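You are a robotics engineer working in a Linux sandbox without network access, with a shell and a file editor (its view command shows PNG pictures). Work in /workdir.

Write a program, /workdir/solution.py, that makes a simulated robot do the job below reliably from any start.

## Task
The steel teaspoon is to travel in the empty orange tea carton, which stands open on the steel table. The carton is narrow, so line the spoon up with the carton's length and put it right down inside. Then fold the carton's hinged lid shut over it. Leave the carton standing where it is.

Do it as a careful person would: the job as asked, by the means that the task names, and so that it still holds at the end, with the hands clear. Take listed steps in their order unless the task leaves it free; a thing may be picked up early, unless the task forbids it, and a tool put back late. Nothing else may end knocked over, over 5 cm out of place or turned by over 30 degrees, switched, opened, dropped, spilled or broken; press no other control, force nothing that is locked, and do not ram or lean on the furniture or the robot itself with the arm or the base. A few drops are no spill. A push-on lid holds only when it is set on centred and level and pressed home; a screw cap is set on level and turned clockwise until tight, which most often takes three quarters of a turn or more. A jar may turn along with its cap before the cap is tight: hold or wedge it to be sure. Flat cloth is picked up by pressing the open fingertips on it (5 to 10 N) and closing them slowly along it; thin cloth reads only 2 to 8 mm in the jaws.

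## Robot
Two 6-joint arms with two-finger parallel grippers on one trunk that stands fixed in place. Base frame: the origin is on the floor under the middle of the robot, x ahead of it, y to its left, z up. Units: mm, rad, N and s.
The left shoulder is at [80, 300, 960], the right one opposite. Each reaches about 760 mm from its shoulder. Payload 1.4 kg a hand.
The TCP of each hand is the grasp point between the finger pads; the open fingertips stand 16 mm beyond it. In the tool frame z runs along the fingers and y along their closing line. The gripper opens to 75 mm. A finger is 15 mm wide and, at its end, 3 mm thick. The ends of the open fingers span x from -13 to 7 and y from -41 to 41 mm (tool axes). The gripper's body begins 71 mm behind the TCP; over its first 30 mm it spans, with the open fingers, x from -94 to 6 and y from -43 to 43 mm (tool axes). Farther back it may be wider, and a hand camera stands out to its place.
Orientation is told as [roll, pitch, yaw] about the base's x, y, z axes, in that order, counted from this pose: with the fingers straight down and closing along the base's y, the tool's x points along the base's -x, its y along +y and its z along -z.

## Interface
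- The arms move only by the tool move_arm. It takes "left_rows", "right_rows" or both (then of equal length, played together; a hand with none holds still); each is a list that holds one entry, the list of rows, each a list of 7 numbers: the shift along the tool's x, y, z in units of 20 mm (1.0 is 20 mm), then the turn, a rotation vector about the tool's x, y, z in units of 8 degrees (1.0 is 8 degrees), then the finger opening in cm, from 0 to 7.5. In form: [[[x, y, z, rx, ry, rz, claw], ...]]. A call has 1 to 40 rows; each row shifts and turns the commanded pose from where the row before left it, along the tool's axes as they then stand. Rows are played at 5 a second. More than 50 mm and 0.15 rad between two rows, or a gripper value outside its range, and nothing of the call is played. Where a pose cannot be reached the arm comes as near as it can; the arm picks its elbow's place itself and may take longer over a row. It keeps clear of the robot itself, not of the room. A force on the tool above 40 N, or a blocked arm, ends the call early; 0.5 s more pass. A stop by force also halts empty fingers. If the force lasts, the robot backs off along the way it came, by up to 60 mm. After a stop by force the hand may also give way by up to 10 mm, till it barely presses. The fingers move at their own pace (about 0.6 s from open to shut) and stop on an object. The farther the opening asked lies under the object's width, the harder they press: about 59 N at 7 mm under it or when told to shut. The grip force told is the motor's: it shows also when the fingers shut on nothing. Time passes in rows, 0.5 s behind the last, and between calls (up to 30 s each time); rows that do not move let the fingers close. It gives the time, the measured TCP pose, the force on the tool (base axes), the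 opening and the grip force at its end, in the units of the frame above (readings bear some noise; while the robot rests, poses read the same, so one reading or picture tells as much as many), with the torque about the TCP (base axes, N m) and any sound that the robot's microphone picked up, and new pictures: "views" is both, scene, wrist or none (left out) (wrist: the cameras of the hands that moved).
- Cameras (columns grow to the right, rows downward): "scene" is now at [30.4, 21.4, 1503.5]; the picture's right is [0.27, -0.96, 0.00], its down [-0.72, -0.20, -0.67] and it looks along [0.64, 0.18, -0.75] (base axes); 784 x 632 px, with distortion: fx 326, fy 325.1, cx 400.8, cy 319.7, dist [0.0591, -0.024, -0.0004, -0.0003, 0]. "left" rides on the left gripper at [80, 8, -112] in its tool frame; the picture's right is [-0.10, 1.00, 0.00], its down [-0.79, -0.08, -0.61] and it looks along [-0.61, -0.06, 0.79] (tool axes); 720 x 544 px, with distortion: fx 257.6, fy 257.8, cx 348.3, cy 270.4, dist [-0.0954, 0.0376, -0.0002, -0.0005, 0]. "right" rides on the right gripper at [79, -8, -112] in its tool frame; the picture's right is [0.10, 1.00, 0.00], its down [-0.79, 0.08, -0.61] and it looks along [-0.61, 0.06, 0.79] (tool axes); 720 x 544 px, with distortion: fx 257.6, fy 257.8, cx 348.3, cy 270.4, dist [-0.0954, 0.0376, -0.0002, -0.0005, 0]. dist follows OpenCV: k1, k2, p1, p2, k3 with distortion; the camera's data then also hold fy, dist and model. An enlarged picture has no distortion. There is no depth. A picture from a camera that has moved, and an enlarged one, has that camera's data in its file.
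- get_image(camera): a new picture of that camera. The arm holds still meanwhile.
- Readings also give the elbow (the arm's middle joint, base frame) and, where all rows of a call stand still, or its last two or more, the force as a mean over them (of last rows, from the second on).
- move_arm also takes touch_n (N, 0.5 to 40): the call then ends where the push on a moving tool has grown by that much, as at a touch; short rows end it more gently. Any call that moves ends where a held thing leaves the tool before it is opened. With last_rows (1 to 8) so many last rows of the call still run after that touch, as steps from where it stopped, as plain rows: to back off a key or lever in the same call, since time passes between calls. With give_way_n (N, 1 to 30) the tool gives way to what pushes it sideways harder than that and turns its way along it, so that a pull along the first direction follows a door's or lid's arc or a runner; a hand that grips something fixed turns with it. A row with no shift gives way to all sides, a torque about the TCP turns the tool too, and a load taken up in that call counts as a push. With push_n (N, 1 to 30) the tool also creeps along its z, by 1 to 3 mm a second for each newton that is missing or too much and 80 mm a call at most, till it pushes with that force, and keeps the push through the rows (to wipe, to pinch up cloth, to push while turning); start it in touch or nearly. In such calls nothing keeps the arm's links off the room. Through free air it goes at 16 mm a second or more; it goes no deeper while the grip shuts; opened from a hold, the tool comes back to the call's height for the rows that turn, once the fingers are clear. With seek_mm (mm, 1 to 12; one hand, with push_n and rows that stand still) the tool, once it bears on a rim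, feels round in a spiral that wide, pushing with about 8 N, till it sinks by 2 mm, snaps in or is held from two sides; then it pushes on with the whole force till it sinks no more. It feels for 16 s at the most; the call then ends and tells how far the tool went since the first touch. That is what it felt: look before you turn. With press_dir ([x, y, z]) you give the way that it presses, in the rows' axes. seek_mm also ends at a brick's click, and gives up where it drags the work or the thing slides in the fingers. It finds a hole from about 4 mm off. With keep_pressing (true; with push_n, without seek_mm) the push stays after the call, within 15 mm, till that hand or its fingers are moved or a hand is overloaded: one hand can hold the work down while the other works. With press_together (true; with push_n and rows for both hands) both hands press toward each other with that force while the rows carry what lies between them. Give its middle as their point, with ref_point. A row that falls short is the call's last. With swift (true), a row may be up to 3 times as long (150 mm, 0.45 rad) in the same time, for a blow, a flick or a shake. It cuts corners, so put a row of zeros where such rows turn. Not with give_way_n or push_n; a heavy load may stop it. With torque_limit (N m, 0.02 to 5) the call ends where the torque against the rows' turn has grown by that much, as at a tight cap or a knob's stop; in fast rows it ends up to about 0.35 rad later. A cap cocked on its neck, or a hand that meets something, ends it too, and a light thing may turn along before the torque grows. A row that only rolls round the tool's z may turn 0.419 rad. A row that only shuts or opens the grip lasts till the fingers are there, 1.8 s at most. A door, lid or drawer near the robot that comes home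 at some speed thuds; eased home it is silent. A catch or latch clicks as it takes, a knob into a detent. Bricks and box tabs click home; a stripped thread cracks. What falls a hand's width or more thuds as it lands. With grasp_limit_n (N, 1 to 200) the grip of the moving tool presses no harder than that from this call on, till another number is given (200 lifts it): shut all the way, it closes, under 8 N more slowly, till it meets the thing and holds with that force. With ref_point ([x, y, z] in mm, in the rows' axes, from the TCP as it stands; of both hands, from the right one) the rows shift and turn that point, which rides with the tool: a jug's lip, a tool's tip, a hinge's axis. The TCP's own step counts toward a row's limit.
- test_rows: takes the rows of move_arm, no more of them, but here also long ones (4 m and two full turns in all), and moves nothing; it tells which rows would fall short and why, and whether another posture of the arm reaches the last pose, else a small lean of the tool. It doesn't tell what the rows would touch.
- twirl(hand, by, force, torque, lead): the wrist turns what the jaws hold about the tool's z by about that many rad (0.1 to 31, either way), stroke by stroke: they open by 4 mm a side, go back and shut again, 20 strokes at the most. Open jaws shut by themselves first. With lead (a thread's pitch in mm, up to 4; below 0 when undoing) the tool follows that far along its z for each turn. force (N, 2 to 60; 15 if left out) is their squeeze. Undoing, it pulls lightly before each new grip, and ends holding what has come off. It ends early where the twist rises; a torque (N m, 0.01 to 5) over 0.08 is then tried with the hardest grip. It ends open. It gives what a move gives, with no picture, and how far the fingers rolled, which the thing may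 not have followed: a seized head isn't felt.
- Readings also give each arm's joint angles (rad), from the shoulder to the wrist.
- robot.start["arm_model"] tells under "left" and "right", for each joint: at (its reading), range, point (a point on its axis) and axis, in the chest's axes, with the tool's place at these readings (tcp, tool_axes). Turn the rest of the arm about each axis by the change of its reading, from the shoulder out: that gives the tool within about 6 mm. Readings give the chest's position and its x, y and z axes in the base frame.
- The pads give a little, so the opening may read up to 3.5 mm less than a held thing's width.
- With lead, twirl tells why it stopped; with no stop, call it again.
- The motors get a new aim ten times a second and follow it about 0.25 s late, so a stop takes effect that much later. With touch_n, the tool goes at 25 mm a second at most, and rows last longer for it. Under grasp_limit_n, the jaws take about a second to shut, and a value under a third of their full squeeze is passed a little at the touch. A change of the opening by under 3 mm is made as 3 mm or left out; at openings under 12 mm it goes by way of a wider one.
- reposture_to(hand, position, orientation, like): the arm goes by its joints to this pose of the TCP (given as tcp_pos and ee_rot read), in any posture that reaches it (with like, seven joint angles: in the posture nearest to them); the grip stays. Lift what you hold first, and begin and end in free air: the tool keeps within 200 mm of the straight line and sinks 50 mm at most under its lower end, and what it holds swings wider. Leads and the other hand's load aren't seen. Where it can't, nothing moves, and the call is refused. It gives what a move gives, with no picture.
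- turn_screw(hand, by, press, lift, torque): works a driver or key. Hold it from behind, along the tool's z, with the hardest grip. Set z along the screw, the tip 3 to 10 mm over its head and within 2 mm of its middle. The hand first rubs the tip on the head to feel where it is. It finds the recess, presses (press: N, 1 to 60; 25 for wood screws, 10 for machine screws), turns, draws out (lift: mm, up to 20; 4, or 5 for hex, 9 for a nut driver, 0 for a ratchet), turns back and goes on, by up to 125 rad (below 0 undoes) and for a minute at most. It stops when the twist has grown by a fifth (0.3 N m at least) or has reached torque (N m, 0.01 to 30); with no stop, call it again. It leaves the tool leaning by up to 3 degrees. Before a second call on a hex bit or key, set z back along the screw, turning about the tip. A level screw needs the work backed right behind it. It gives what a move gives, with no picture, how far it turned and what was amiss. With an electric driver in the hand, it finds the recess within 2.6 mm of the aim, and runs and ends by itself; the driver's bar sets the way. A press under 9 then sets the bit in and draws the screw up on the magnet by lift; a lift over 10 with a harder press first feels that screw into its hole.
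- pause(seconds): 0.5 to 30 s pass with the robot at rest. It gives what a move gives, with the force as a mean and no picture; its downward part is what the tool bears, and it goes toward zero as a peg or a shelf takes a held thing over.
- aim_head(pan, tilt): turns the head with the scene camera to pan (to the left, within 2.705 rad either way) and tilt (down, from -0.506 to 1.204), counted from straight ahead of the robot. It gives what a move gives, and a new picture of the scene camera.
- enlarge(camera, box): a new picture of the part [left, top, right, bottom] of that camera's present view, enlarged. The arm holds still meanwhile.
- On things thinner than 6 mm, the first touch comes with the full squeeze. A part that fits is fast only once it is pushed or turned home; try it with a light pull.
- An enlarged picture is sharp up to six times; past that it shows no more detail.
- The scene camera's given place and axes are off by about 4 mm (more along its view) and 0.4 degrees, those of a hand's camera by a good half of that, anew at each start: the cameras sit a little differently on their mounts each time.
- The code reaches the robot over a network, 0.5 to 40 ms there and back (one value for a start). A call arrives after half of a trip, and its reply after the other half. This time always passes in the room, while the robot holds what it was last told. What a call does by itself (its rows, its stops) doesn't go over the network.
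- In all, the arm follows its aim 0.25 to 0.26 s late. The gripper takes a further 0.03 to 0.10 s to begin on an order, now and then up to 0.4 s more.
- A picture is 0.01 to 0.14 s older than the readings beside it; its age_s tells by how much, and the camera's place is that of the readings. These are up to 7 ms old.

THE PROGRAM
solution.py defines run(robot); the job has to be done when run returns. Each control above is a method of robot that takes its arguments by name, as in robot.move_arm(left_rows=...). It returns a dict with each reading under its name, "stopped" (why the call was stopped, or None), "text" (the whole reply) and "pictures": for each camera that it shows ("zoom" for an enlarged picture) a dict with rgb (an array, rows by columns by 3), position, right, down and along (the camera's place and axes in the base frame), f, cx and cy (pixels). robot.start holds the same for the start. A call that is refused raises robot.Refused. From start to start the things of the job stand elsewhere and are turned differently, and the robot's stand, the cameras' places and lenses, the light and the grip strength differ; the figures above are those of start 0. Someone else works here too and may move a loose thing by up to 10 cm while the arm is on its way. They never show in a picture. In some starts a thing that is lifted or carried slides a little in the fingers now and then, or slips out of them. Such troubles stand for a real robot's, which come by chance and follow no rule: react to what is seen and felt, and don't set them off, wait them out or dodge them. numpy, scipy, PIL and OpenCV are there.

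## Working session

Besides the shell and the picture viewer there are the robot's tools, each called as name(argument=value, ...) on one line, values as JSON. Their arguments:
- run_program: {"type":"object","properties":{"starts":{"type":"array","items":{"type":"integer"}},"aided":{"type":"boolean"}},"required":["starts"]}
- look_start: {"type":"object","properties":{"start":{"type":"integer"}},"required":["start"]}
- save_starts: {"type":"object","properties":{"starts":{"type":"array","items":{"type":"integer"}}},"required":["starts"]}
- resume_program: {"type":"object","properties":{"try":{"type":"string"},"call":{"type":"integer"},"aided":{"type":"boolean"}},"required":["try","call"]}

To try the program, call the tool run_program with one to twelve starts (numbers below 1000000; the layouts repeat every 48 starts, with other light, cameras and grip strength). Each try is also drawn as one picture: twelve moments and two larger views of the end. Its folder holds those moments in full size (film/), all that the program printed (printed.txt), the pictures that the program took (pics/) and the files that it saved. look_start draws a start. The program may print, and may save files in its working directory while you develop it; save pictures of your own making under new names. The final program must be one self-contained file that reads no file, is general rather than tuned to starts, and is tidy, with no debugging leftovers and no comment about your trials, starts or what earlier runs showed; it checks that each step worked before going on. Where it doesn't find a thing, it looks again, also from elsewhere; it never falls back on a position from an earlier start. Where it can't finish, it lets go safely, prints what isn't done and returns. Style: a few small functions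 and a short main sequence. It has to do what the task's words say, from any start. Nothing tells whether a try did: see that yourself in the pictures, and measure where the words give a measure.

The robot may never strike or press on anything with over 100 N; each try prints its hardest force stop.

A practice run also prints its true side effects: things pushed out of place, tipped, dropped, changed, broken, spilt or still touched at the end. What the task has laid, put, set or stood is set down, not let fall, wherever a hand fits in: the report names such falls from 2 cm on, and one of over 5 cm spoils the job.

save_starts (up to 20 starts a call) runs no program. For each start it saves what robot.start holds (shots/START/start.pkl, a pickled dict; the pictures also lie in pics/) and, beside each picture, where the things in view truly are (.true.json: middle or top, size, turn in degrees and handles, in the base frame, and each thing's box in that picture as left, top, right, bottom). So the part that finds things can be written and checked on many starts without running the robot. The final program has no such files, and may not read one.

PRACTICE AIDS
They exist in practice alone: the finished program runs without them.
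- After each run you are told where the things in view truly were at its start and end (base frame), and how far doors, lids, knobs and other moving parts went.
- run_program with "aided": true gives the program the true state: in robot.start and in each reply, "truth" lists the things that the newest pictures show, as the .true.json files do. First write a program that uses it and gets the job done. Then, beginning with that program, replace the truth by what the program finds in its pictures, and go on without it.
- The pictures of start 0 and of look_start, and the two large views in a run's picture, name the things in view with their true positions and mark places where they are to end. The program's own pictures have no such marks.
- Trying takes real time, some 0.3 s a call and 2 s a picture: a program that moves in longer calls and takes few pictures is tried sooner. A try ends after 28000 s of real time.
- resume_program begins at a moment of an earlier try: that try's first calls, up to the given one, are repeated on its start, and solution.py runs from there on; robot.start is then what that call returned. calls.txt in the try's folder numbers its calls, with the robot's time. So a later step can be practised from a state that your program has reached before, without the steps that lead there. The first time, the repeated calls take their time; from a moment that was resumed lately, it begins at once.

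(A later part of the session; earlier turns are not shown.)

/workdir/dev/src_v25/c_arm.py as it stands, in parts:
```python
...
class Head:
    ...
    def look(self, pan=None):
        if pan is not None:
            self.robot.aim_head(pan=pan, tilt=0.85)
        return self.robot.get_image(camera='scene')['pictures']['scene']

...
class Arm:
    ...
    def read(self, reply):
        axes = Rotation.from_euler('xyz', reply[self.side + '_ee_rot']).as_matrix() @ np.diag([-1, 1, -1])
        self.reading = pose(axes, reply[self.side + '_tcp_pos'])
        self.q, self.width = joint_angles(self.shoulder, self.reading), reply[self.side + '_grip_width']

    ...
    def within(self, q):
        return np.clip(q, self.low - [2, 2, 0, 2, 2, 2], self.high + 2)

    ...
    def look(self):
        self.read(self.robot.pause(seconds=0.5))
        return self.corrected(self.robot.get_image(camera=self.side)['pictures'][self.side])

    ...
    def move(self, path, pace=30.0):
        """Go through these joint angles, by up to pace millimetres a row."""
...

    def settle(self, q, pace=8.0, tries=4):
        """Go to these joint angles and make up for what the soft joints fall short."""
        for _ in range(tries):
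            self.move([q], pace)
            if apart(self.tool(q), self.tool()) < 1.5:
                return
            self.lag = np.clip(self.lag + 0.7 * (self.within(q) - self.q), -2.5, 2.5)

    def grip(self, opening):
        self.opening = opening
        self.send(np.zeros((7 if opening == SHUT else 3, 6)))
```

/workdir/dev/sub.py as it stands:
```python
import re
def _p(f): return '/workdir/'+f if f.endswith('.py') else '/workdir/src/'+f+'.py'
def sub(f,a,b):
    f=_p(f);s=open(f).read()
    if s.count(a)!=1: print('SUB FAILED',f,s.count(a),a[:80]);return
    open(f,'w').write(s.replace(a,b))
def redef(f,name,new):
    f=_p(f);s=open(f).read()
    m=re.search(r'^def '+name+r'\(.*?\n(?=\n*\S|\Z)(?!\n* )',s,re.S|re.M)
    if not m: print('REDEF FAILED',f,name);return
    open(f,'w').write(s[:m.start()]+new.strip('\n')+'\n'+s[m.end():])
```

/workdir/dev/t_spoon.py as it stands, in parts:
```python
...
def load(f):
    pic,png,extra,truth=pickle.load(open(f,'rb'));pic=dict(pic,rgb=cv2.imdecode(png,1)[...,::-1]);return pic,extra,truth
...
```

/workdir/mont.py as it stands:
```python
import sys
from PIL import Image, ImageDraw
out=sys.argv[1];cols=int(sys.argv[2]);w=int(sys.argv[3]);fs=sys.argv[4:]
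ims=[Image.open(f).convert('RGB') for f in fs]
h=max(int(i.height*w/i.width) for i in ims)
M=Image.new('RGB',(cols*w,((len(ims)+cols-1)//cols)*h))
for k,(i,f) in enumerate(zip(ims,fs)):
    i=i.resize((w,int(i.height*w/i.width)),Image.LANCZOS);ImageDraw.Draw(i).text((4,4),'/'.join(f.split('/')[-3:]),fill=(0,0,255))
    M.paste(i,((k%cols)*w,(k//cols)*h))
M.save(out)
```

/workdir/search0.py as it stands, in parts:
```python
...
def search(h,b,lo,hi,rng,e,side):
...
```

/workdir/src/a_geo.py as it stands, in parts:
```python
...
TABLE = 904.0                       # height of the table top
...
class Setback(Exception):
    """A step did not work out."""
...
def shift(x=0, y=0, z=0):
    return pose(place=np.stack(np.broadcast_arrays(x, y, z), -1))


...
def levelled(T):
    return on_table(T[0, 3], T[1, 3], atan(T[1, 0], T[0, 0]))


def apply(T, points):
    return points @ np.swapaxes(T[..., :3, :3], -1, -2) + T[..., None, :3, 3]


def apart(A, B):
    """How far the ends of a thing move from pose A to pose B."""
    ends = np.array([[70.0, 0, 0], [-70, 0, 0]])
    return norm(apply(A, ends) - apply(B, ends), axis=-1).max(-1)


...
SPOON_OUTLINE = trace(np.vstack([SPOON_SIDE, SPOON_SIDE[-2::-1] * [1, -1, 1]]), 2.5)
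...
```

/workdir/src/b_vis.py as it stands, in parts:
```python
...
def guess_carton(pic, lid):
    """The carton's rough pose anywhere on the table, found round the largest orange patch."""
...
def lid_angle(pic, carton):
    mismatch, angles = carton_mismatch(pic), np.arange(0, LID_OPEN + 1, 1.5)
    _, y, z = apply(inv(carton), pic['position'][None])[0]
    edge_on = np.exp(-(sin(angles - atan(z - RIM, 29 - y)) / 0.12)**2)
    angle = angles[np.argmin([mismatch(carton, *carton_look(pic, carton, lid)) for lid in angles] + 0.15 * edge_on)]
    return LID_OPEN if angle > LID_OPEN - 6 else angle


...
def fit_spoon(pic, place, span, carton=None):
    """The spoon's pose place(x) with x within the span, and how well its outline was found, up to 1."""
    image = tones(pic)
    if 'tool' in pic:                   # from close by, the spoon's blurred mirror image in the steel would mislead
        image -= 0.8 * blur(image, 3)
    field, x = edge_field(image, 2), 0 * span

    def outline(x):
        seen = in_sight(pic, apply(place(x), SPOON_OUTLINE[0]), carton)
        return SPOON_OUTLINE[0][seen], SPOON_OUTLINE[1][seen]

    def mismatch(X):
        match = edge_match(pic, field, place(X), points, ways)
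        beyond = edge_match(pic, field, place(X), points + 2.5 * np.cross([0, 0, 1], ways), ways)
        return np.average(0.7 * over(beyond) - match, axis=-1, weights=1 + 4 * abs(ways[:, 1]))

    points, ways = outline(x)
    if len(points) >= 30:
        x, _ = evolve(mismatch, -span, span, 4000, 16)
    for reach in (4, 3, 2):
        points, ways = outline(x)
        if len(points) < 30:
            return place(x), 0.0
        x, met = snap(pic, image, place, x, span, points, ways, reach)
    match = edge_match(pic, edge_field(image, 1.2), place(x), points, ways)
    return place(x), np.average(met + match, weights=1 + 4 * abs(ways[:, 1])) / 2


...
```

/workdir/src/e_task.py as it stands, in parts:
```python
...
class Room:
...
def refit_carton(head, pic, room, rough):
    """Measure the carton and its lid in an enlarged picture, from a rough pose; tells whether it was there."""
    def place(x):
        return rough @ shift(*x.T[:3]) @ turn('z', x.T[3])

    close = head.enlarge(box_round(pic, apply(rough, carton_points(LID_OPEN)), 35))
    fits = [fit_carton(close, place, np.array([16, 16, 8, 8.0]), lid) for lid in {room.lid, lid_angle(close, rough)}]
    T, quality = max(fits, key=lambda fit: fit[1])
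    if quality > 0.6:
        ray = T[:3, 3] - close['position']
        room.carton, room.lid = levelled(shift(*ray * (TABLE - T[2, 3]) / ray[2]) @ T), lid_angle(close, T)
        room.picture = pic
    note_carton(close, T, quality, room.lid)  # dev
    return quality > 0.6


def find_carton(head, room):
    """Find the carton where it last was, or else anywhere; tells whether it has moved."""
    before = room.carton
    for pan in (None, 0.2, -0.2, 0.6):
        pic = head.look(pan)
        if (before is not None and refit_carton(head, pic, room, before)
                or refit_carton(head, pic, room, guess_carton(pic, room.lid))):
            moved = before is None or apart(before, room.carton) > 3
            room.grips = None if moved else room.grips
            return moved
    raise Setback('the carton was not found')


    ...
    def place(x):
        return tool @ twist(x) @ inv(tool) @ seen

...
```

View /workdir/runs/026_start5/film.png

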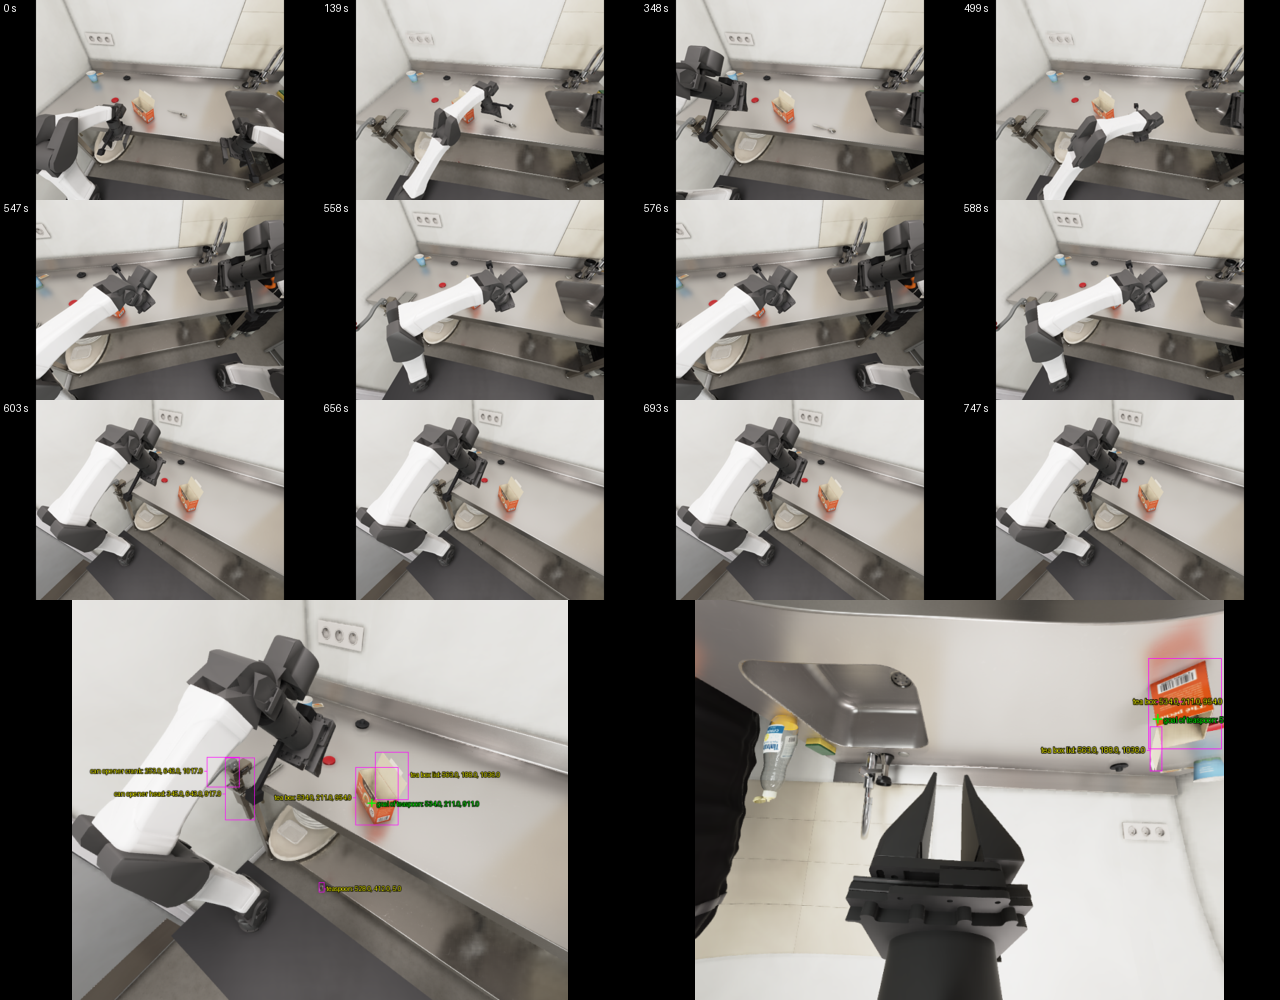

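```bash
cd /workdir && grep -v 'new orange\|touch\|carton o' runs/026_start5/log.txt | awk -F'[][]' '$2>=292' | cut -c1-200 | head -70
```

```text
[292]    mv l 2 [454.0, -9.0, 921.0] miss [1.2, -0.1, 6.8] 0.9 F [-3.0, 5.0, 2.0] w 21.5  
[293]    mv l 7 [454.0, -10.0, 921.0] miss [1.2, -0.8, 6.7] 1.0 F [-3.0, 4.0, 1.0] w 7.0  
[294]    mv l 8 [455.0, -11.0, 971.0] miss [1.2, 0.0, -12.6] 2.0 F [6.0, -7.0, 1.0] w 7.0  
[294] width 7.0
[297] hold o53 q0.74 w 7.0 [-1.6, 1.3, 0.0, 4.7, 1.9, 2.3] nominal err [2.8, -2.5, 2.5] yaw -2.5 tilt est 5 true 13 | fit err [0.4, -0.7, 1.6] yaw 0.1 tilt est 9 true 13
[297] DIP 44/5
[297] 0 [45.0, 1.0, 30.0, 66.0, 3.0, 1.0] clear [7.0, 10.0, 11.0, 12.0, 14.0, 19.0, 30.0]
[298]    mv l 34 [536.0, 240.0, 1128.0] miss [-0.3, -0.3, 4.9] 0.5 F [-7.0, 1.0, -4.0] w 1.2  
[300] ! the spoon is not held by its edges
[301]    mv l 8 [511.0, 243.0, 1179.0] miss [-0.2, -0.1, -6.6] 1.3 F [5.0, -0.0, 5.0] w 1.2  
[302]    mv l 31 [434.0, 12.0, 1122.0] miss [0.4, -1.5, -6.0] 0.9 F [4.0, -3.0, 1.0] w 1.2  
[317] ! the carton was not found
[318]    mv l 7 [420.0, 29.0, 1173.0] miss [2.1, -2.1, -5.4] 1.3 F [-0.0, 1.0, -3.0] w 1.2  
[319]    mv l 4 [432.0, 16.0, 1133.0] miss [-2.1, 3.0, 5.0] 0.8 F [0.0, 0.0, 1.0] w 1.2  
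[334] ! the carton was not found
[335]    mv l 8 [415.0, 35.0, 1185.0] miss [1.1, -2.4, -4.3] 0.6 F [2.0, -3.0, 4.0] w 1.2  
[336]    mv l 4 [434.0, 13.0, 1128.0] miss [0.2, -0.4, 0.2] 0.4 F [-2.0, 3.0, -2.0] w 1.2  
[351] ! the carton was not found
[352]    mv l 8 [418.0, 30.0, 1178.0] miss [1.6, -2.9, -6.7] 1.1 F [1.0, -2.0, -0.0] w 1.2  
[353]    mv l 4 [432.0, 15.0, 1131.0] miss [-1.3, 1.8, 3.2] 0.4 F [-0.0, -0.0, 1.0] w 1.2  
[368] ! the carton was not found
[369]    mv l 8 [418.0, 33.0, 1180.0] miss [3.3, -2.6, -7.3] 1.2 F [0.0, -1.0, -2.0] w 1.2  
[370]    mv l 4 [433.0, 15.0, 1131.0] miss [-0.7, 1.1, 2.6] 0.4 F [-2.0, 3.0, -2.0] w 1.2  
[385] ! the carton was not found
[386]    mv l 8 [416.0, 35.0, 1184.0] miss [0.3, 0.6, -2.5] 0.5 F [1.0, -2.0, 1.0] w 0.0 stopped in row 8 (left hand): the held thing left the tool; the commanded pose is now the measured one ['heard:
[386] STOP stopped in row 8 (left hand): the held thing left the tool; the commanded pose is now the measured one
[386] ! the spoon slipped
[387]    mv l 25 [322.0, 294.0, 1173.0] miss [3.1, -0.4, -0.7] 0.6 F [2.0, 0.0, 3.0] w 0.0  ['heard: thud, thud, thud']
[391] spoon head o95 q0.32 [0.29, 0.25, 0.27, 0.32] [218.7, 45.7] err [-303.6, -363.0, 904.2] yaw 76.1 tilt est 156 true 155
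[392] spoon head o96 q0.31 [0.31, 0.31, 0.31, 0.28] [220.5, -48.0] err [-303.9, -456.7, 906.6] yaw -107.2 tilt est 176 true 155
[393] spoon head o97 q0.33 [0.33, 0.21, 0.31, 0.26] [220.3, 121.2] err [-304.6, -287.1, 906.0] yaw -100.9 tilt est 3 true 155
[394] spoon head o98 q0.38 [0.33, 0.36, 0.35, 0.38] [550.3, 547.8] err [26.4, 140.6, 904.3] yaw 86.3 tilt est 158 true 155
[394] search view 110 0 right 6
[395]    mv r 28 [616.0, 132.0, 1047.0] miss [3.5, 4.3, 12.3] 0.6 F [-8.0, -5.0, 1.0] w 21.5  
[398] spoon wrist o99 q0.35 [0.31, 0.35, 0.34, 0.29] [655.3, 447.9] err [130.0, 41.1, 901.1] yaw -75.9 tilt est 172 true 155
[399] spoon wrist o100 q0.25 [0.19, 0.2, 0.25, 0.19] [538.8, 407.3] err [15.1, 1.2, 906.9] yaw -79.8 tilt est 156 true 155
[400] spoon wrist o101 q0.40 [0.31, 0.35, 0.4, 0.25] [505.1, 495.1] err [-18.9, 88.9, 910.7] yaw -80.1 tilt est 157 true 155
[401] spoon wrist o102 q0.34 [0.34, 0.31, 0.22, 0.23] [577.1, 308.9] err [53.6, -97.5, 901.2] yaw 96.6 tilt est 21 true 155
[402]    mv r 28 [315.0, -304.0, 1184.0] miss [10.5, 0.4, 1.7] 1.6 F [3.0, -1.0, 5.0] w 21.5  
[402] search view 110 0 left 0
[403]    mv l 19 [581.0, 285.0, 1084.0] miss [-4.0, 0.8, 1.6] 0.7 F [-4.0, -2.0, -1.0] w 0.0  
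[406] spoon wrist o103 q0.56 [0.37, 0.33, 0.25, 0.56] [234.9, 34.6] err [-286.6, -374.1, 897.6] yaw 75.9 tilt est 150 true 155
[407] spoon wrist o104 q0.57 [0.4, 0.36, 0.24, 0.57] [249.2, 91.2] err [-272.4, -317.4, 907.0] yaw 76.3 tilt est 150 true 155
[408]    mv l 19 [322.0, 294.0, 1174.0] miss [2.8, -0.2, 1.0] 0.4 F [1.0, 0.0, 2.0] w 0.0  
[408] (dir 46 best 45 n75) 
[408] PICK 46 l f0 s-43 p-32 l0 k0
[409]    mv l 3 [322.0, 295.0, 1174.0] miss [2.7, -0.1, 0.9] 0.4 F [1.0, -0.0, 2.0] w 40.0  
[410]    mv l 19 [254.0, 138.0, 956.0] miss [-0.2, 0.8, -0.9] 0.7 F [3.0, 0.0, 2.0] w 40.0  
[413] spoon wrist o106 q0.30 [0.3] [265.2, 93.8] err [-255.8, -314.9, 897.7] yaw 74.0 tilt est 143 true 155
[413] ! the spoon is not where it was
[414]    mv l 19 [319.0, 294.0, 1174.0] miss [0.0, -0.6, 0.6] 0.5 F [-1.0, -2.0, -4.0] w 40.0  
[418] spoon head o108 q0.32 [0.32, 0.27, 0.24, 0.32] [222.5, 59.8] err [-304.2, -348.4, 906.0] yaw 76.7 tilt est 13 true 155
[419] spoon head o109 q0.31 [0.3, 0.26, 0.31, 0.29] [218.4, -28.8] err [-303.9, -436.8, 904.4] yaw -102.6 tilt est 159 true 155
[420] spoon head o110 q0.36 [0.35, 0.36, 0.36, 0.3] [776.0, 557.3] err [251.6, 148.0, 904.1] yaw -160.0 tilt est 152 true 155
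[421] spoon head o111 q0.32 [0.32, 0.23, 0.3, 0.26] [220.0, 121.7] err [-304.9, -286.5, 906.0] yaw -100.5 tilt est 4 true 155
[421] search view 110 0 right 11
[422]    mv r 25 [541.0, 133.0, 1153.0] miss [0.8, 0.3, 7.2] 0.3 F [-5.0, -4.0, -2.0] w 21.5  
[425] spoon wrist o112 q0.47 [0.3, 0.29, 0.47, 0.33] [396.1, 207.7] err [-126.0, -199.3, 903.3] yaw -95.7 tilt est 150 true 155
[426] spoon wrist o113 q0.35 [0.29, 0.28, 0.35, 0.26] [401.1, 97.3] err [-120.7, -309.6, 910.6] yaw -95.1 tilt est 150 true 155
[427] spoon wrist o114 q0.48 [0.44, 0.43, 0.47, 0.48] [615.7, 428.5] err [87.0, 23.2, 899.0] yaw -131.5 tilt est 153 true 155
[428] spoon wrist o115 q0.71 [0.44, 0.21, 0.71, 0.31] [503.6, 345.0] err [-19.7, -64.1, 903.6] yaw -140.8 tilt est 154 true 155
[429]    mv r 25 [315.0, -301.0, 1184.0] miss [9.5, 3.3, 1.7] 1.3 F [2.0, -0.0, 5.0] w 21.5  
[429] (dir 79 best 45 n1501) [486.0, 328.0]
[429] STAGE 67 l f180 s1 p-8 l0 k0
[430]    mv l 3 [319.0, 295.0, 1175.0] miss [0.3, -0.1, 1.3] 0.5 F [-1.0, -0.0, -1.0] w 40.0  
[431]    mv l 12 [494.0, 337.0, 990.0] miss [-2.8, 1.1, 4.3] 0.5 F [2.0, -1.0, 2.0] w 40.0  
[434] spoon wrist o117 q0.00 [0.0] [510.0, 358.4] err [-13.0, -50.0, 904.3] yaw -128.3 tilt est 154 true 155
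[434] ! the spoon is not where it was
[435]    mv l 12 [323.0, 296.0, 1173.0] miss [4.3, 1.2, 0.1] 0.7 F [2.0, 1.0, 3.0] w 40.0  
[439] spoon head o119 q0.32 [0.32, 0.28, 0.25, 0.31] [220.9, 46.2] err [-304.6, -362.1, 906.0] yaw 76.0 tilt est 3 true 155
```

```bash
cd /workdir && grep -v 'touch' runs/026_start9/log.txt | grep -v ' mv ' | cut -c1-190 | sed -n 8,80p
```

```text
[32] carton o08 q0.98 lid 105.0 [591.0, 118.2, 901.6] [3.4, -0.2, -2.4, 0.0, 0.0, 0.2]
[34] spoon head o09 q0.73 [0.73, 0.48, 0.42, 0.36] [539.3, -139.1] err [0.3, 1.3, 0.0] yaw -0.5 tilt est 2 true 0
[34] (dir 59 best 50 n1501) 
[34] PICK 59 r f0 s-40 p8 l-7 k0
[39] spoon wrist o11 q0.77 [0.77] [536.1, -137.0] err [-2.6, 3.4, -1.8] yaw 0.1 tilt est 0 true 0
[39] ease 20 lean -7
[50] width 1.6
[52] ! the spoon is not held by its edges
[66] carton o12 q0.98 lid 105.0 [590.9, 118.2, 901.6] [3.4, -0.2, -2.4, 0.0, 0.0, 0.2]
[68] spoon head o13 q0.75 [0.75, 0.48, 0.45, 0.37] [482.3, -157.2] err [0.3, 1.8, 0.0] yaw -0.3 tilt est 16 true 18
[68] (dir 56 best 50 n1501) 
[68] PICK 56 r f0 s-41 p0 l0 k0
[73] spoon wrist o15 q0.78 [0.78] [478.6, -154.8] err [-2.9, 4.4, -0.6] yaw 0.4 tilt est 20 true 18
[73] ease 20 lean 0
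[83] width 7.1
[86] hold o16 q0.70 w 7.1 [-1.8, 0.1, 0.3, -5.0, 1.8, 1.7] nominal err [-0.4, 6.5, -3.1] yaw -1.6 tilt est 13 true 11 | fit err [-1.9, 4.3, -3.7] yaw 0.4 tilt est 8 true 11
[86] DIP 54/4
[86] 0 [58.0, 3.0, 38.0, 67.0, 8.0, 0.0] clear [5.0, 8.0, 10.0, 12.0, 13.0, 20.0, 27.0]
[90] hold o17 q0.75 w 7.1 [-1.0, 0.2, -0.2, 3.2, -0.3, 0.7] nominal err [1.2, 0.8, -2.5] yaw -2.6 tilt est 78 true 80 | fit err [1.4, 0.9, -1.5] yaw -2.2 tilt est 79 true 80
[95] new orange 0
[100] new orange 0
[104] new orange 0
[110] new orange 81
[116] ! the carton has been moved
[120] carton o18 q0.97 lid 105.0 [582.5, 98.5, 901.7] [3.5, -0.7, -2.3, 0.0, 0.0, 0.3]
[133] carton o19 q0.99 lid 105.0 [582.4, 98.5, 901.7] [3.5, -0.8, -2.3, 0.0, 0.0, 0.3]
[133] inside view 2
[138] spoon wrist o20 q0.43 [0.41, 0.43, 0.34, 0.42] [566.7, 112.2] err [113.0, 279.5, 3.0] yaw 124.0 tilt est 149 true 13
[140] spoon head o21 q0.75 [0.75, 0.55, 0.59, 0.53] [452.0, -163.9] err [-1.2, 1.9, 0.0] yaw 0.0 tilt est 13 true 13
[140] (dir 50 best 50 n1501) 
[140] PICK 50 r f0 s-43 p0 l0 k0
[145] spoon wrist o23 q0.82 [0.82] [449.6, -162.2] err [-3.5, 3.5, -2.8] yaw 0.8 tilt est 13 true 13
[145] ease 20 lean 0
[155] width 7.4
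[158] hold o24 q0.75 w 7.4 [-0.1, -0.8, -1.4, -5.4, -0.7, -2.3] nominal err [-4.6, 2.8, -3.5] yaw 2.5 tilt est 20 true 21 | fit err [-2.7, 3.8, -3.5] yaw 0.7 tilt est 25 true 21
[158] DIP 52/4
[158] 0 [56.0, -12.0, -7.0, 60.0, -8.0, 0.0] clear [6.0, 9.0, 11.0, 12.0, 13.0, 18.0, 22.0]
[162] hold o25 q0.78 w 7.4 [-1.1, 0.3, -0.1, 3.2, 1.5, 0.1] nominal err [0.9, 0.4, -1.9] yaw -0.5 tilt est 69 true 71 | fit err [2.1, 1.5, -1.4] yaw -0.2 tilt est 70 true 71
[167] new orange 0
[172] new orange 0
[177] new orange 0
[181] new orange 0
[184] in o26 err [4.4, 1.4, -1.3] yaw 1.1 tilt est 57 true 57
[184] in [21.0, -3.0, 65.0] 57
[188] in [-4.0, 4.0, 11.0] 0
[197] carton o27 q0.99 lid 105.0 [582.8, 98.6, 901.7] [4.0, 0.1, -2.3, 0.0, 0.0, 0.2]
[197] inside view 5
[202] spoon wrist o28 q0.73 [0.73, 0.72, 0.49, 0.46] [584.5, 94.6] err [-1.2, -4.7, -4.9] yaw -0.1 tilt est 0 true 0
[202] fold l 25 [52.0, 43.0, 141.0, 13.0, 101.0, 15.0, 2.0, -1.0]
[202] fold r 9 [56.0, 44.0, 114.0, -29.0, 6.0, -2.0, -1.0, 8.0]
[202] FOLD r 9
[207] sight right o29 q0.98 0.94 tool off [-0.4, -0.5, -4.0, 0.1, 0.0, -0.3] carton [-3.4, -2.2, -1.3, -0.3, -0.0, 0.0]
[210] new orange 0
[226] carton o30 q0.92 lid 6.0 [579.6, 98.2, 905.0] [5.7, -1.4, 1.0, 0.0, 0.0, 0.3]
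[226] fold l 0 [0.0, 43.0, 140.0, 36.0, 57.0, -0.0, 0.0, -0.0]
[226] fold r 1 [2.0, 43.0, 121.0, -16.0, 3.0, -2.0, 6.0, -0.0]
[226] FOLD l 0
[231] sight left o31 q0.75 0.73 tool off [-1.4, 6.3, -1.4, 0.4, -0.7, -0.1] carton [1.2, -4.1, -4.3, -0.1, 0.7, 0.5]
[234] new orange 0
[251] carton o32 q0.84 lid 0.0 [579.2, 98.1, 905.3] [5.9, -1.7, 1.3, 0.0, 0.0, 0.3]
[251] DONE lid 0.0
[251] cpu 58 calls 251
```

```bash
cd /workdir && awk -F'[][]' '$2>=86 && $2<=121' runs/026_start9/log.txt | cut -c1-190; sed -n 88,118p runs/026_start9/calls.txt | cut -c1-100; ls runs/026_start9/pics | sed -n 20,60p | tr '\n' ' '; ls runs/026_start9/film
```

```text
[86] hold o16 q0.70 w 7.1 [-1.8, 0.1, 0.3, -5.0, 1.8, 1.7] nominal err [-0.4, 6.5, -3.1] yaw -1.6 tilt est 13 true 11 | fit err [-1.9, 4.3, -3.7] yaw 0.4 tilt est 8 true 11
[86] DIP 54/4
[86] 0 [58.0, 3.0, 38.0, 67.0, 8.0, 0.0] clear [5.0, 8.0, 10.0, 12.0, 13.0, 20.0, 27.0]
[87]    mv r 27 [565.0, 109.0, 1131.0] miss [0.2, -4.8, 3.1] 0.3 F [4.0, 2.0, 2.0] w 7.1  
[90] hold o17 q0.75 w 7.1 [-1.0, 0.2, -0.2, 3.2, -0.3, 0.7] nominal err [1.2, 0.8, -2.5] yaw -2.6 tilt est 78 true 80 | fit err [1.4, 0.9, -1.5] yaw -2.2 tilt est 79 true 80
[93]    mv r 2 [565.0, 109.0, 1131.0] miss [0.2, -4.7, 2.6] 0.3 F [-1.0, -1.0, 0.0] w 7.1  
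[94]    mv r 2 [566.0, 113.0, 1130.0] miss [1.2, -0.8, 1.3] 0.3 F [-3.0, -3.0, 0.0] w 7.1  
[95] new orange 0
[96]    mv r 4 [568.0, 114.0, 1107.0] miss [-1.2, 0.6, -1.1] 0.4 F [1.0, 1.0, 0.0] w 7.1  
[97]    mv r 2 [568.0, 114.0, 1107.0] miss [-0.9, 0.6, -1.2] 0.4 F [-3.0, -3.0, -2.0] w 7.1  
[98]    mv r 5 [572.0, 114.0, 1079.0] miss [-0.9, 1.7, -8.9] 1.4 F [0.0, -1.0, 0.0] w 7.1  
[99]    mv r 2 [573.0, 115.0, 1079.0] miss [0.1, 2.5, -8.9] 1.2 F [-1.0, -0.0, -1.0] w 7.1  
[100] new orange 0
[101]    mv r 3 [577.0, 111.0, 1069.0] miss [-0.3, 0.4, 1.0] 0.4 F [0.0, -0.0, -0.0] w 7.1  
[102]    mv r 4 [578.0, 107.0, 1049.0] miss [-1.7, -1.3, 0.7] 0.1 F [-4.0, -2.0, -1.0] w 7.1  
[103]    mv r 2 [579.0, 108.0, 1054.0] miss [-0.5, -0.6, 6.1] 0.5 F [-3.0, -2.0, -1.0] w 7.1  
[104] new orange 0
[105]    mv r 5 [583.0, 108.0, 1025.0] miss [0.4, 1.9, -3.2] 0.1 F [3.0, 2.0, 0.0] w 7.1  
[106]    mv r 2 [584.0, 107.0, 1025.0] miss [1.4, 0.4, -3.0] 0.2 F [0.0, 1.0, -0.0] w 7.1  
[107]    mv r 4 [585.0, 103.0, 1014.0] miss [0.3, -0.6, 5.7] 0.4 F [-2.0, -2.0, 0.0] w 7.1  
[108]    mv r 2 [586.0, 103.0, 1001.0] miss [1.0, -0.6, -6.9] 0.3 F [-0.0, 1.0, -1.0] w 1.6  
[109]    mv r 2 [584.0, 102.0, 1011.0] miss [-0.3, -1.3, 3.2] 0.2 F [2.0, 1.0, 1.0] w 1.6  
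[110] new orange 81
[111]    mv r 4 [583.0, 104.0, 1013.0] miss [0.5, -1.9, -15.3] 1.7 F [2.0, 2.0, -2.0] w 1.6  
[112]    mv r 5 [581.0, 108.0, 1043.0] miss [0.5, -1.1, -4.6] 0.8 F [3.0, 2.0, -0.0] w 1.6  
[113]    mv r 4 [577.0, 109.0, 1073.0] miss [0.0, -1.2, 4.6] 0.5 F [-5.0, -4.0, -4.0] w 1.6  
[114]    mv r 4 [574.0, 110.0, 1093.0] miss [1.2, -1.8, 5.3] 0.5 F [-2.0, -1.0, -2.0] w 1.6  
[115]    mv r 4 [570.0, 113.0, 1109.0] miss [0.6, 0.0, 0.5] 0.4 F [-0.0, -0.0, -1.0] w 1.6  
[116]    mv r 4 [564.0, 114.0, 1130.0] miss [-0.1, 0.1, 2.1] 0.3 F [3.0, 2.0, 2.0] w 1.6  
[116] ! the carton has been moved
[117]    mv r 8 [550.0, 102.0, 1186.0] miss [0.6, 0.2, -4.4] 0.6 F [4.0, 3.0, 3.0] w 1.6  
[118]    mv r 22 [455.0, -200.0, 1137.0] miss [4.4, 0.6, -2.4] 0.7 F [5.0, 0.0, 4.0] w 1.6  
[120] carton o18 q0.97 lid 105.0 [582.5, 98.5, 901.7] [3.5, -0.7, -2.3, 0.0, 0.0, 0.3]
[121]    mv r 7 [480.0, -196.0, 992.0] miss [1.1, -2.2, 5.1] 0.7 F [1.0, -0.0, 2.0] w 1.6  
88 148.8 s pause
89 148.8 s get_image
90 148.8 s enlarge
91 150.1 s pause
92 150.1 s get_image
93 151.1 s move_arm
94 152.0 s move_arm
95 152.0 s get_image
96 153.4 s move_arm
97 154.3 s move_arm
98 155.9 s move_arm
99 156.8 s move_arm
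100 156.8 s get_image
101 158.0 s move_arm
102 159.3 s move_arm
103 160.2 s move_arm
104 160.3 s get_image
105 161.8 s move_arm
106 162.8 s move_arm
107 164.1 s move_arm
108 165.6 s move_arm
109 166.5 s move_arm
110 166.5 s get_image
111 167.9 s move_arm
112 169.4 s move_arm
113 170.7 s move_arm
114 172.1 s move_arm
115 173.4 s move_arm
116 174.8 s move_arm
117 176.9 s move_arm
118 181.8 s move_arm
019_left.png 020_zoom.json 020_zoom.png 025_right.json 025_right.png 026_zoom.json 026_zoom.png 030_right.json 030_right.png 031_zoom.json 031_zoom.png 035_right.json 035_right.png 036_zoom.json 036_zoom.png 039_scene.json 039_scene.png 040_zoom.json 040_zoom.png 041_scene.json 041_scene.png 042_zoom.json 042_zoom.png 047_right.json 047_right.png 048_zoom.json 048_zoom.png 065_right.json 065_right.png 081_scene.json 081_scene.png 082_zoom.json 082_zoom.png 083_scene.json 083_scene.png 084_zoom.json 084_zoom.png 089_right.json 089_right.png 090_zoom.json 090_zoom.png 00_0s.png
01_32s.png
02_52s.png
03_89s.png
04_117s.png
05_157s.png
06_182s.png
07_241s.png
08_277s.png
09_336s.png
10_354s.png
11_373s.png
```

```bash
cd /workdir && cat > dev/stat_dip.py <<'EOF'
import glob,re,sys
for f in sorted(glob.glob(sys.argv[1])):
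    L=open(f).read().split('\n')
    for i,l in enumerate(L):
        if re.search(r'\] DIP',l):
            out=[]
            for m in L[i+1:i+45]:
                if re.search(r'\] (in |!|DIP)',m): break
                r=re.search(r'mv . (\d+) \[.*?\] miss \[(.*?)\].* w (\S+)',m)
                if r:
                    v=[float(x) for x in r[2].split(',')];out.append(f"{'*' if int(r[1])>2 else ''}{v[2]:.0f}({(v[0]**2+v[1]**2)**.5:.0f})")
            if len(out)>8: print(f[5:-8],' '.join(out))
EOF
python dev/stat_dip.py 'runs/02[2-9]_*/log.txt'
```

```text
022_start13 *0(2) 0(2) -1(1) *3(0) -8(1) *7(1) 3(1) *1(1) -8(1) *5(1) 0(0) *1(0) *2(1) 1(1) -2(2)
022_start17 *3(3) 3(2) -0(2) *-2(0) -2(1) *10(2) 4(1) *9(2) -3(2) *-14(2) *-5(2) *-2(1)
022_start22 *1(3) 1(3) -1(1) *4(1) -2(0) *-1(2) 0(1) *-2(1) -0(1) *1(1) *3(2) 0(1) *3(1) 2(1) 1(2)
022_start24 *-5(4) -5(3) -4(2) *11(4) *4(2) *-1(3) 0(0) *2(2) -1(0) *4(1) -3(0) *2(1) -3(1) *2(1) -2(1) -4(1)
022_start39 *0(2) -1(3) -6(3) *13(2) *2(0) *-1(3) -1(1) *2(1) 1(1) *4(1) 2(0) *-6(1) 3(1) *2(1)
022_start8 *-2(1) -3(1) 5(1) *2(1) -1(0) *-5(0) -5(1) *10(2) 1(1) *4(1) -1(1) *-1(1) *-2(0) -0(0)
023_start11 *-14(3) -14(3) *6(2) *-9(3) -5(2) *-4(1) 5(2) *7(2) 5(2) *6(1) 6(0) *-6(1) -2(1) *0(1)
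023_start17 *-0(2) -0(2) 3(1) *-0(1) -8(2) *4(2) -5(1) *4(1) -2(0) *7(0) 4(0) *-11(0) *0(0) *5(0) -1(1)
023_start33 *-6(5) -6(4) -3(1) *4(6) 2(2) *-1(2) 1(1) *1(2) 1(0) *2(1) 2(1) *0(1) *7(3) 7(3) 7(2) *-25(8) *-7(4) *1(2) *-2(1) *1(0) *2(2)
023_start33 *4(2) 3(1) -2(1) *-0(2) -1(1) *-1(1) -2(1) *3(0) 2(0) *-2(1) -1(0) *1(1) -6(2) *-8(1) -7(0) -11(2)
023_start39 *-14(2) -14(2) *-2(1) *17(5) *2(1) *5(1) -1(0) *4(1) -8(1) *3(1) -9(0) *7(0) 2(0) *-1(1)
023_start41 *-4(5) -4(5) -3(2) *9(5) -2(1) *3(1) 2(0) *-1(1) -1(1) *-1(0) *2(1) 2(0) *-0(1)
023_start47 *3(3) 2(3) -5(2) *4(1) -0(1) *1(3) 0(2) *3(1) -6(1) *-1(2) -5(1) *-2(1) -2(1) *1(1) -0(1)
024_start25 *5(2) 5(2) 2(1) *4(2) -0(1) *1(1) *-2(2) -3(2) *2(2) 0(2) *4(1) -5(1) *6(1) 0(0)
024_start38 *4(0) 4(0) -1(1) *2(2) 0(1) *-1(0) *0(1) *0(2) -1(2) *2(1) -1(1) *15(9) *14(9) *-11(3)
024_start4 *4(3) 4(3) 2(2) *1(1) *1(2) 1(1) *-3(1) -3(1) *1(1) *-5(1) 4(1) *-2(1) -2(0) -2(1)
024_start42 *-10(3) -10(3) -2(1) *-2(1) 0(1) *10(3) -1(0) *0(1) *7(2) -7(1) *-2(1) 2(0) *8(1) -4(2) 1(1)
024_start45 *7(3) 7(3) 1(1) *-3(1) -5(1) *8(1) 6(1) *0(1) *-2(1) -2(1) *3(1) -3(0) *4(1) -1(1)
024_start46 *1(1) 2(1) -4(1) *1(1) -4(1) *-2(2) 3(1) *6(1) -8(1) *8(1) -9(1) *11(1) 5(1) *-0(0)
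026_start10 *6(4) 5(3) 0(1) *-1(1) *2(1) -4(1) *3(0) -2(0) *-1(1) *3(1) 2(1) *1(0)
026_start2 *4(1) 4(1) -2(1) *3(1) -2(1) *4(1) -3(1) *-0(0) *5(0) -5(1) *4(1) 2(0) *-1(1)
026_start6 *4(3) 4(3) 2(1) *-6(1) -5(1) *1(1) *-0(2) 6(1) *-2(1) -0(0) *2(1) 2(1) *-2(2) -1(0)
026_start7 *3(3) 3(3) 0(1) *1(1) 0(1) *0(1) *2(1) -0(1) *1(1) -0(1) *1(1) *-2(1) -1(0)
026_start9 *3(5) 3(5) 1(1) *-1(1) -1(1) *-9(2) -9(3) *1(0) *1(2) 6(1) *-3(2) -3(1) *6(1) -7(1) 3(1) *-15(2) *-5(1) *5(1) *5(2) *0(1) *2(0)
026_start9 *0(5) 0(5) 1(2) *2(0) -5(0) *6(1) -4(1) *5(1) 3(1) *-1(1) -1(1) *-6(1) -5(1) *1(1)
```

```bash
cd /workdir && python mont.py view/a.png 4 400 runs/026_start5/o115_spoon.jpg runs/026_start5/o104_spoon.jpg runs/026_start5/o117_spoon.jpg runs/026_start5/o50_spoon.jpg; python - <<'EOF'
import pickle
for s in range(0,48,4):
    st=pickle.load(open(f'/workdir/shots/{s}/start.pkl','rb'))
    print([ (k,v) for k,v in st.items() if 'head' in k],end=' ')
EOF
```

```text
[('head pan, tilt', [0.274, 0.843])] [('head pan, tilt', [0.342, 0.949])] [('head pan, tilt', [0.148, 0.805])] [('head pan, tilt', [0.194, 0.941])] [('head pan, tilt', [0.298, 0.705])] [('head pan, tilt', [-0.068, 0.82])] [('head pan, tilt', [0.279, 0.757])] [('head pan, tilt', [-0.026, 0.916])] [('head pan, tilt', [-0.25, 0.66])] [('head pan, tilt', [-0.068, 0.778])] [('head pan, tilt', [-0.066, 0.922])] [('head pan, tilt', [-0.061, 0.67])] 
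```

View /workdir/view/a.png

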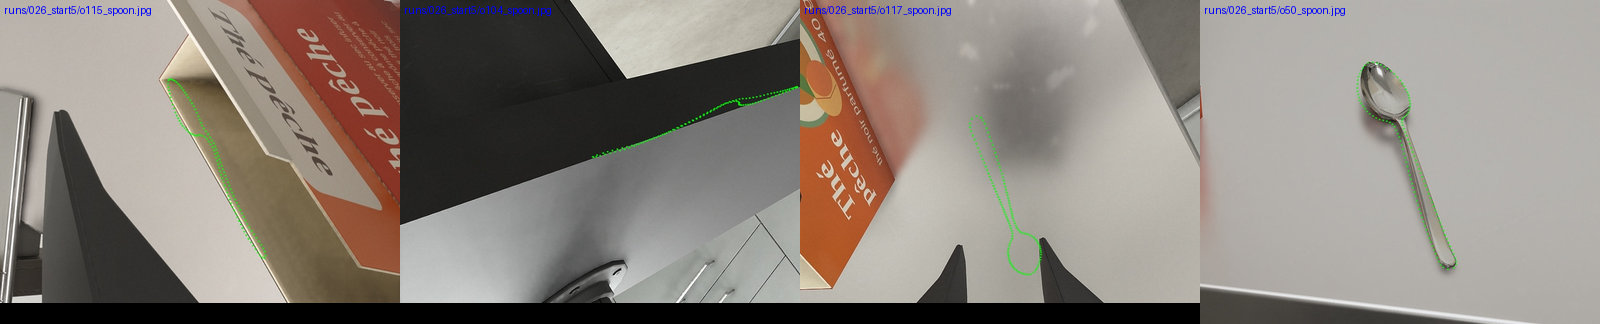

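```bash
cd /workdir && cat > /tmp/e.py <<'EOF'
exec(open('dev/sub.py').read())
sub('b_vis',"""    return place(x), np.average(met + match, weights=1 + 4 * abs(ways[:, 1])) / 2
""","""    eye = apply(inv(place(x)), pic['position'][None])[0]
    plain = min(1, 0.55 + 0.6 * len(points) / len(SPOON_OUTLINE[0]), 0.5 + 1.5 * abs(eye[2]) / norm(eye))
    return place(x), plain * np.average(met + match, weights=1 + 4 * abs(ways[:, 1])) / 2
""")
s=open('src/c_arm.py').read()
a=s.index('    def settle');b=s.index('    def grip')
open('src/c_arm.py','w').write(s[:a]+'''    def feed(self, path, pace=8.0):
        """Go through these joint angles one by one, each time making up for what the soft joints fell short."""
        for q in path:
            self.move([q], pace)
            self.lag = np.clip(self.lag + 0.6 * (self.within(q) - self.q), -2.5, 2.5)

'''+s[b:])
redef('e_task','find_carton','''
def sight_carton(head, room, pan=None):
    """Look for the carton where it last was, or else anywhere; tells whether it was found."""
    pic = head.look(pan)
    return (room.carton is not None and refit_carton(head, pic, room, room.carton)
            or refit_carton(head, pic, room, guess_carton(pic, room.lid)))


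def find_carton(head, room):
    if not any(sight_carton(head, room, pan) for pan in (None, 0.5, -0.3, 0.1)):
        raise Setback('the carton was not found')
''')
sub('e_task',"""        room.carton, room.lid = levelled(shift(*ray * (TABLE - T[2, 3]) / ray[2]) @ T), lid_angle(close, T)
        room.picture = pic
""","""        room.carton, room.lid = levelled(shift(*ray * (TABLE - T[2, 3]) / ray[2]) @ T), lid_angle(close, T)
        room.picture, room.grips = pic, room.grips if apart(rough, room.carton) < 3 and rough is before else None
""")
EOF
python /tmp/e.py; grep -n 'find_carton\|settle\|check_carton' src/*.py
```

```text
src/e_task.py:45:def find_carton(head, room):
src/e_task.py:50:def check_carton(head, room):
src/e_task.py:85:                    check_carton(head, room)
src/e_task.py:87:    if find_carton(head, room) or min(len(arm.sights) for arm in arms) < 2:
src/e_task.py:175:        arm.settle(arm.raised(q, height), tries=1)
src/e_task.py:253:            arm.settle(q, tries=2 if depth < 6 else 3)
src/e_task.py:255:                check_carton(head, room)
src/e_task.py:263:            arm.settle(q, tries=1)
src/e_task.py:292:    arm.settle(push(0, 15), tries=2)
src/e_task.py:293:    check_carton(head, room)
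src/e_task.py:295:        arm.settle(push(share, 1), 5, tries=1)
src/e_task.py:307:        find_carton(head, room)
src/e_task.py:331:    find_carton(head, room)
```

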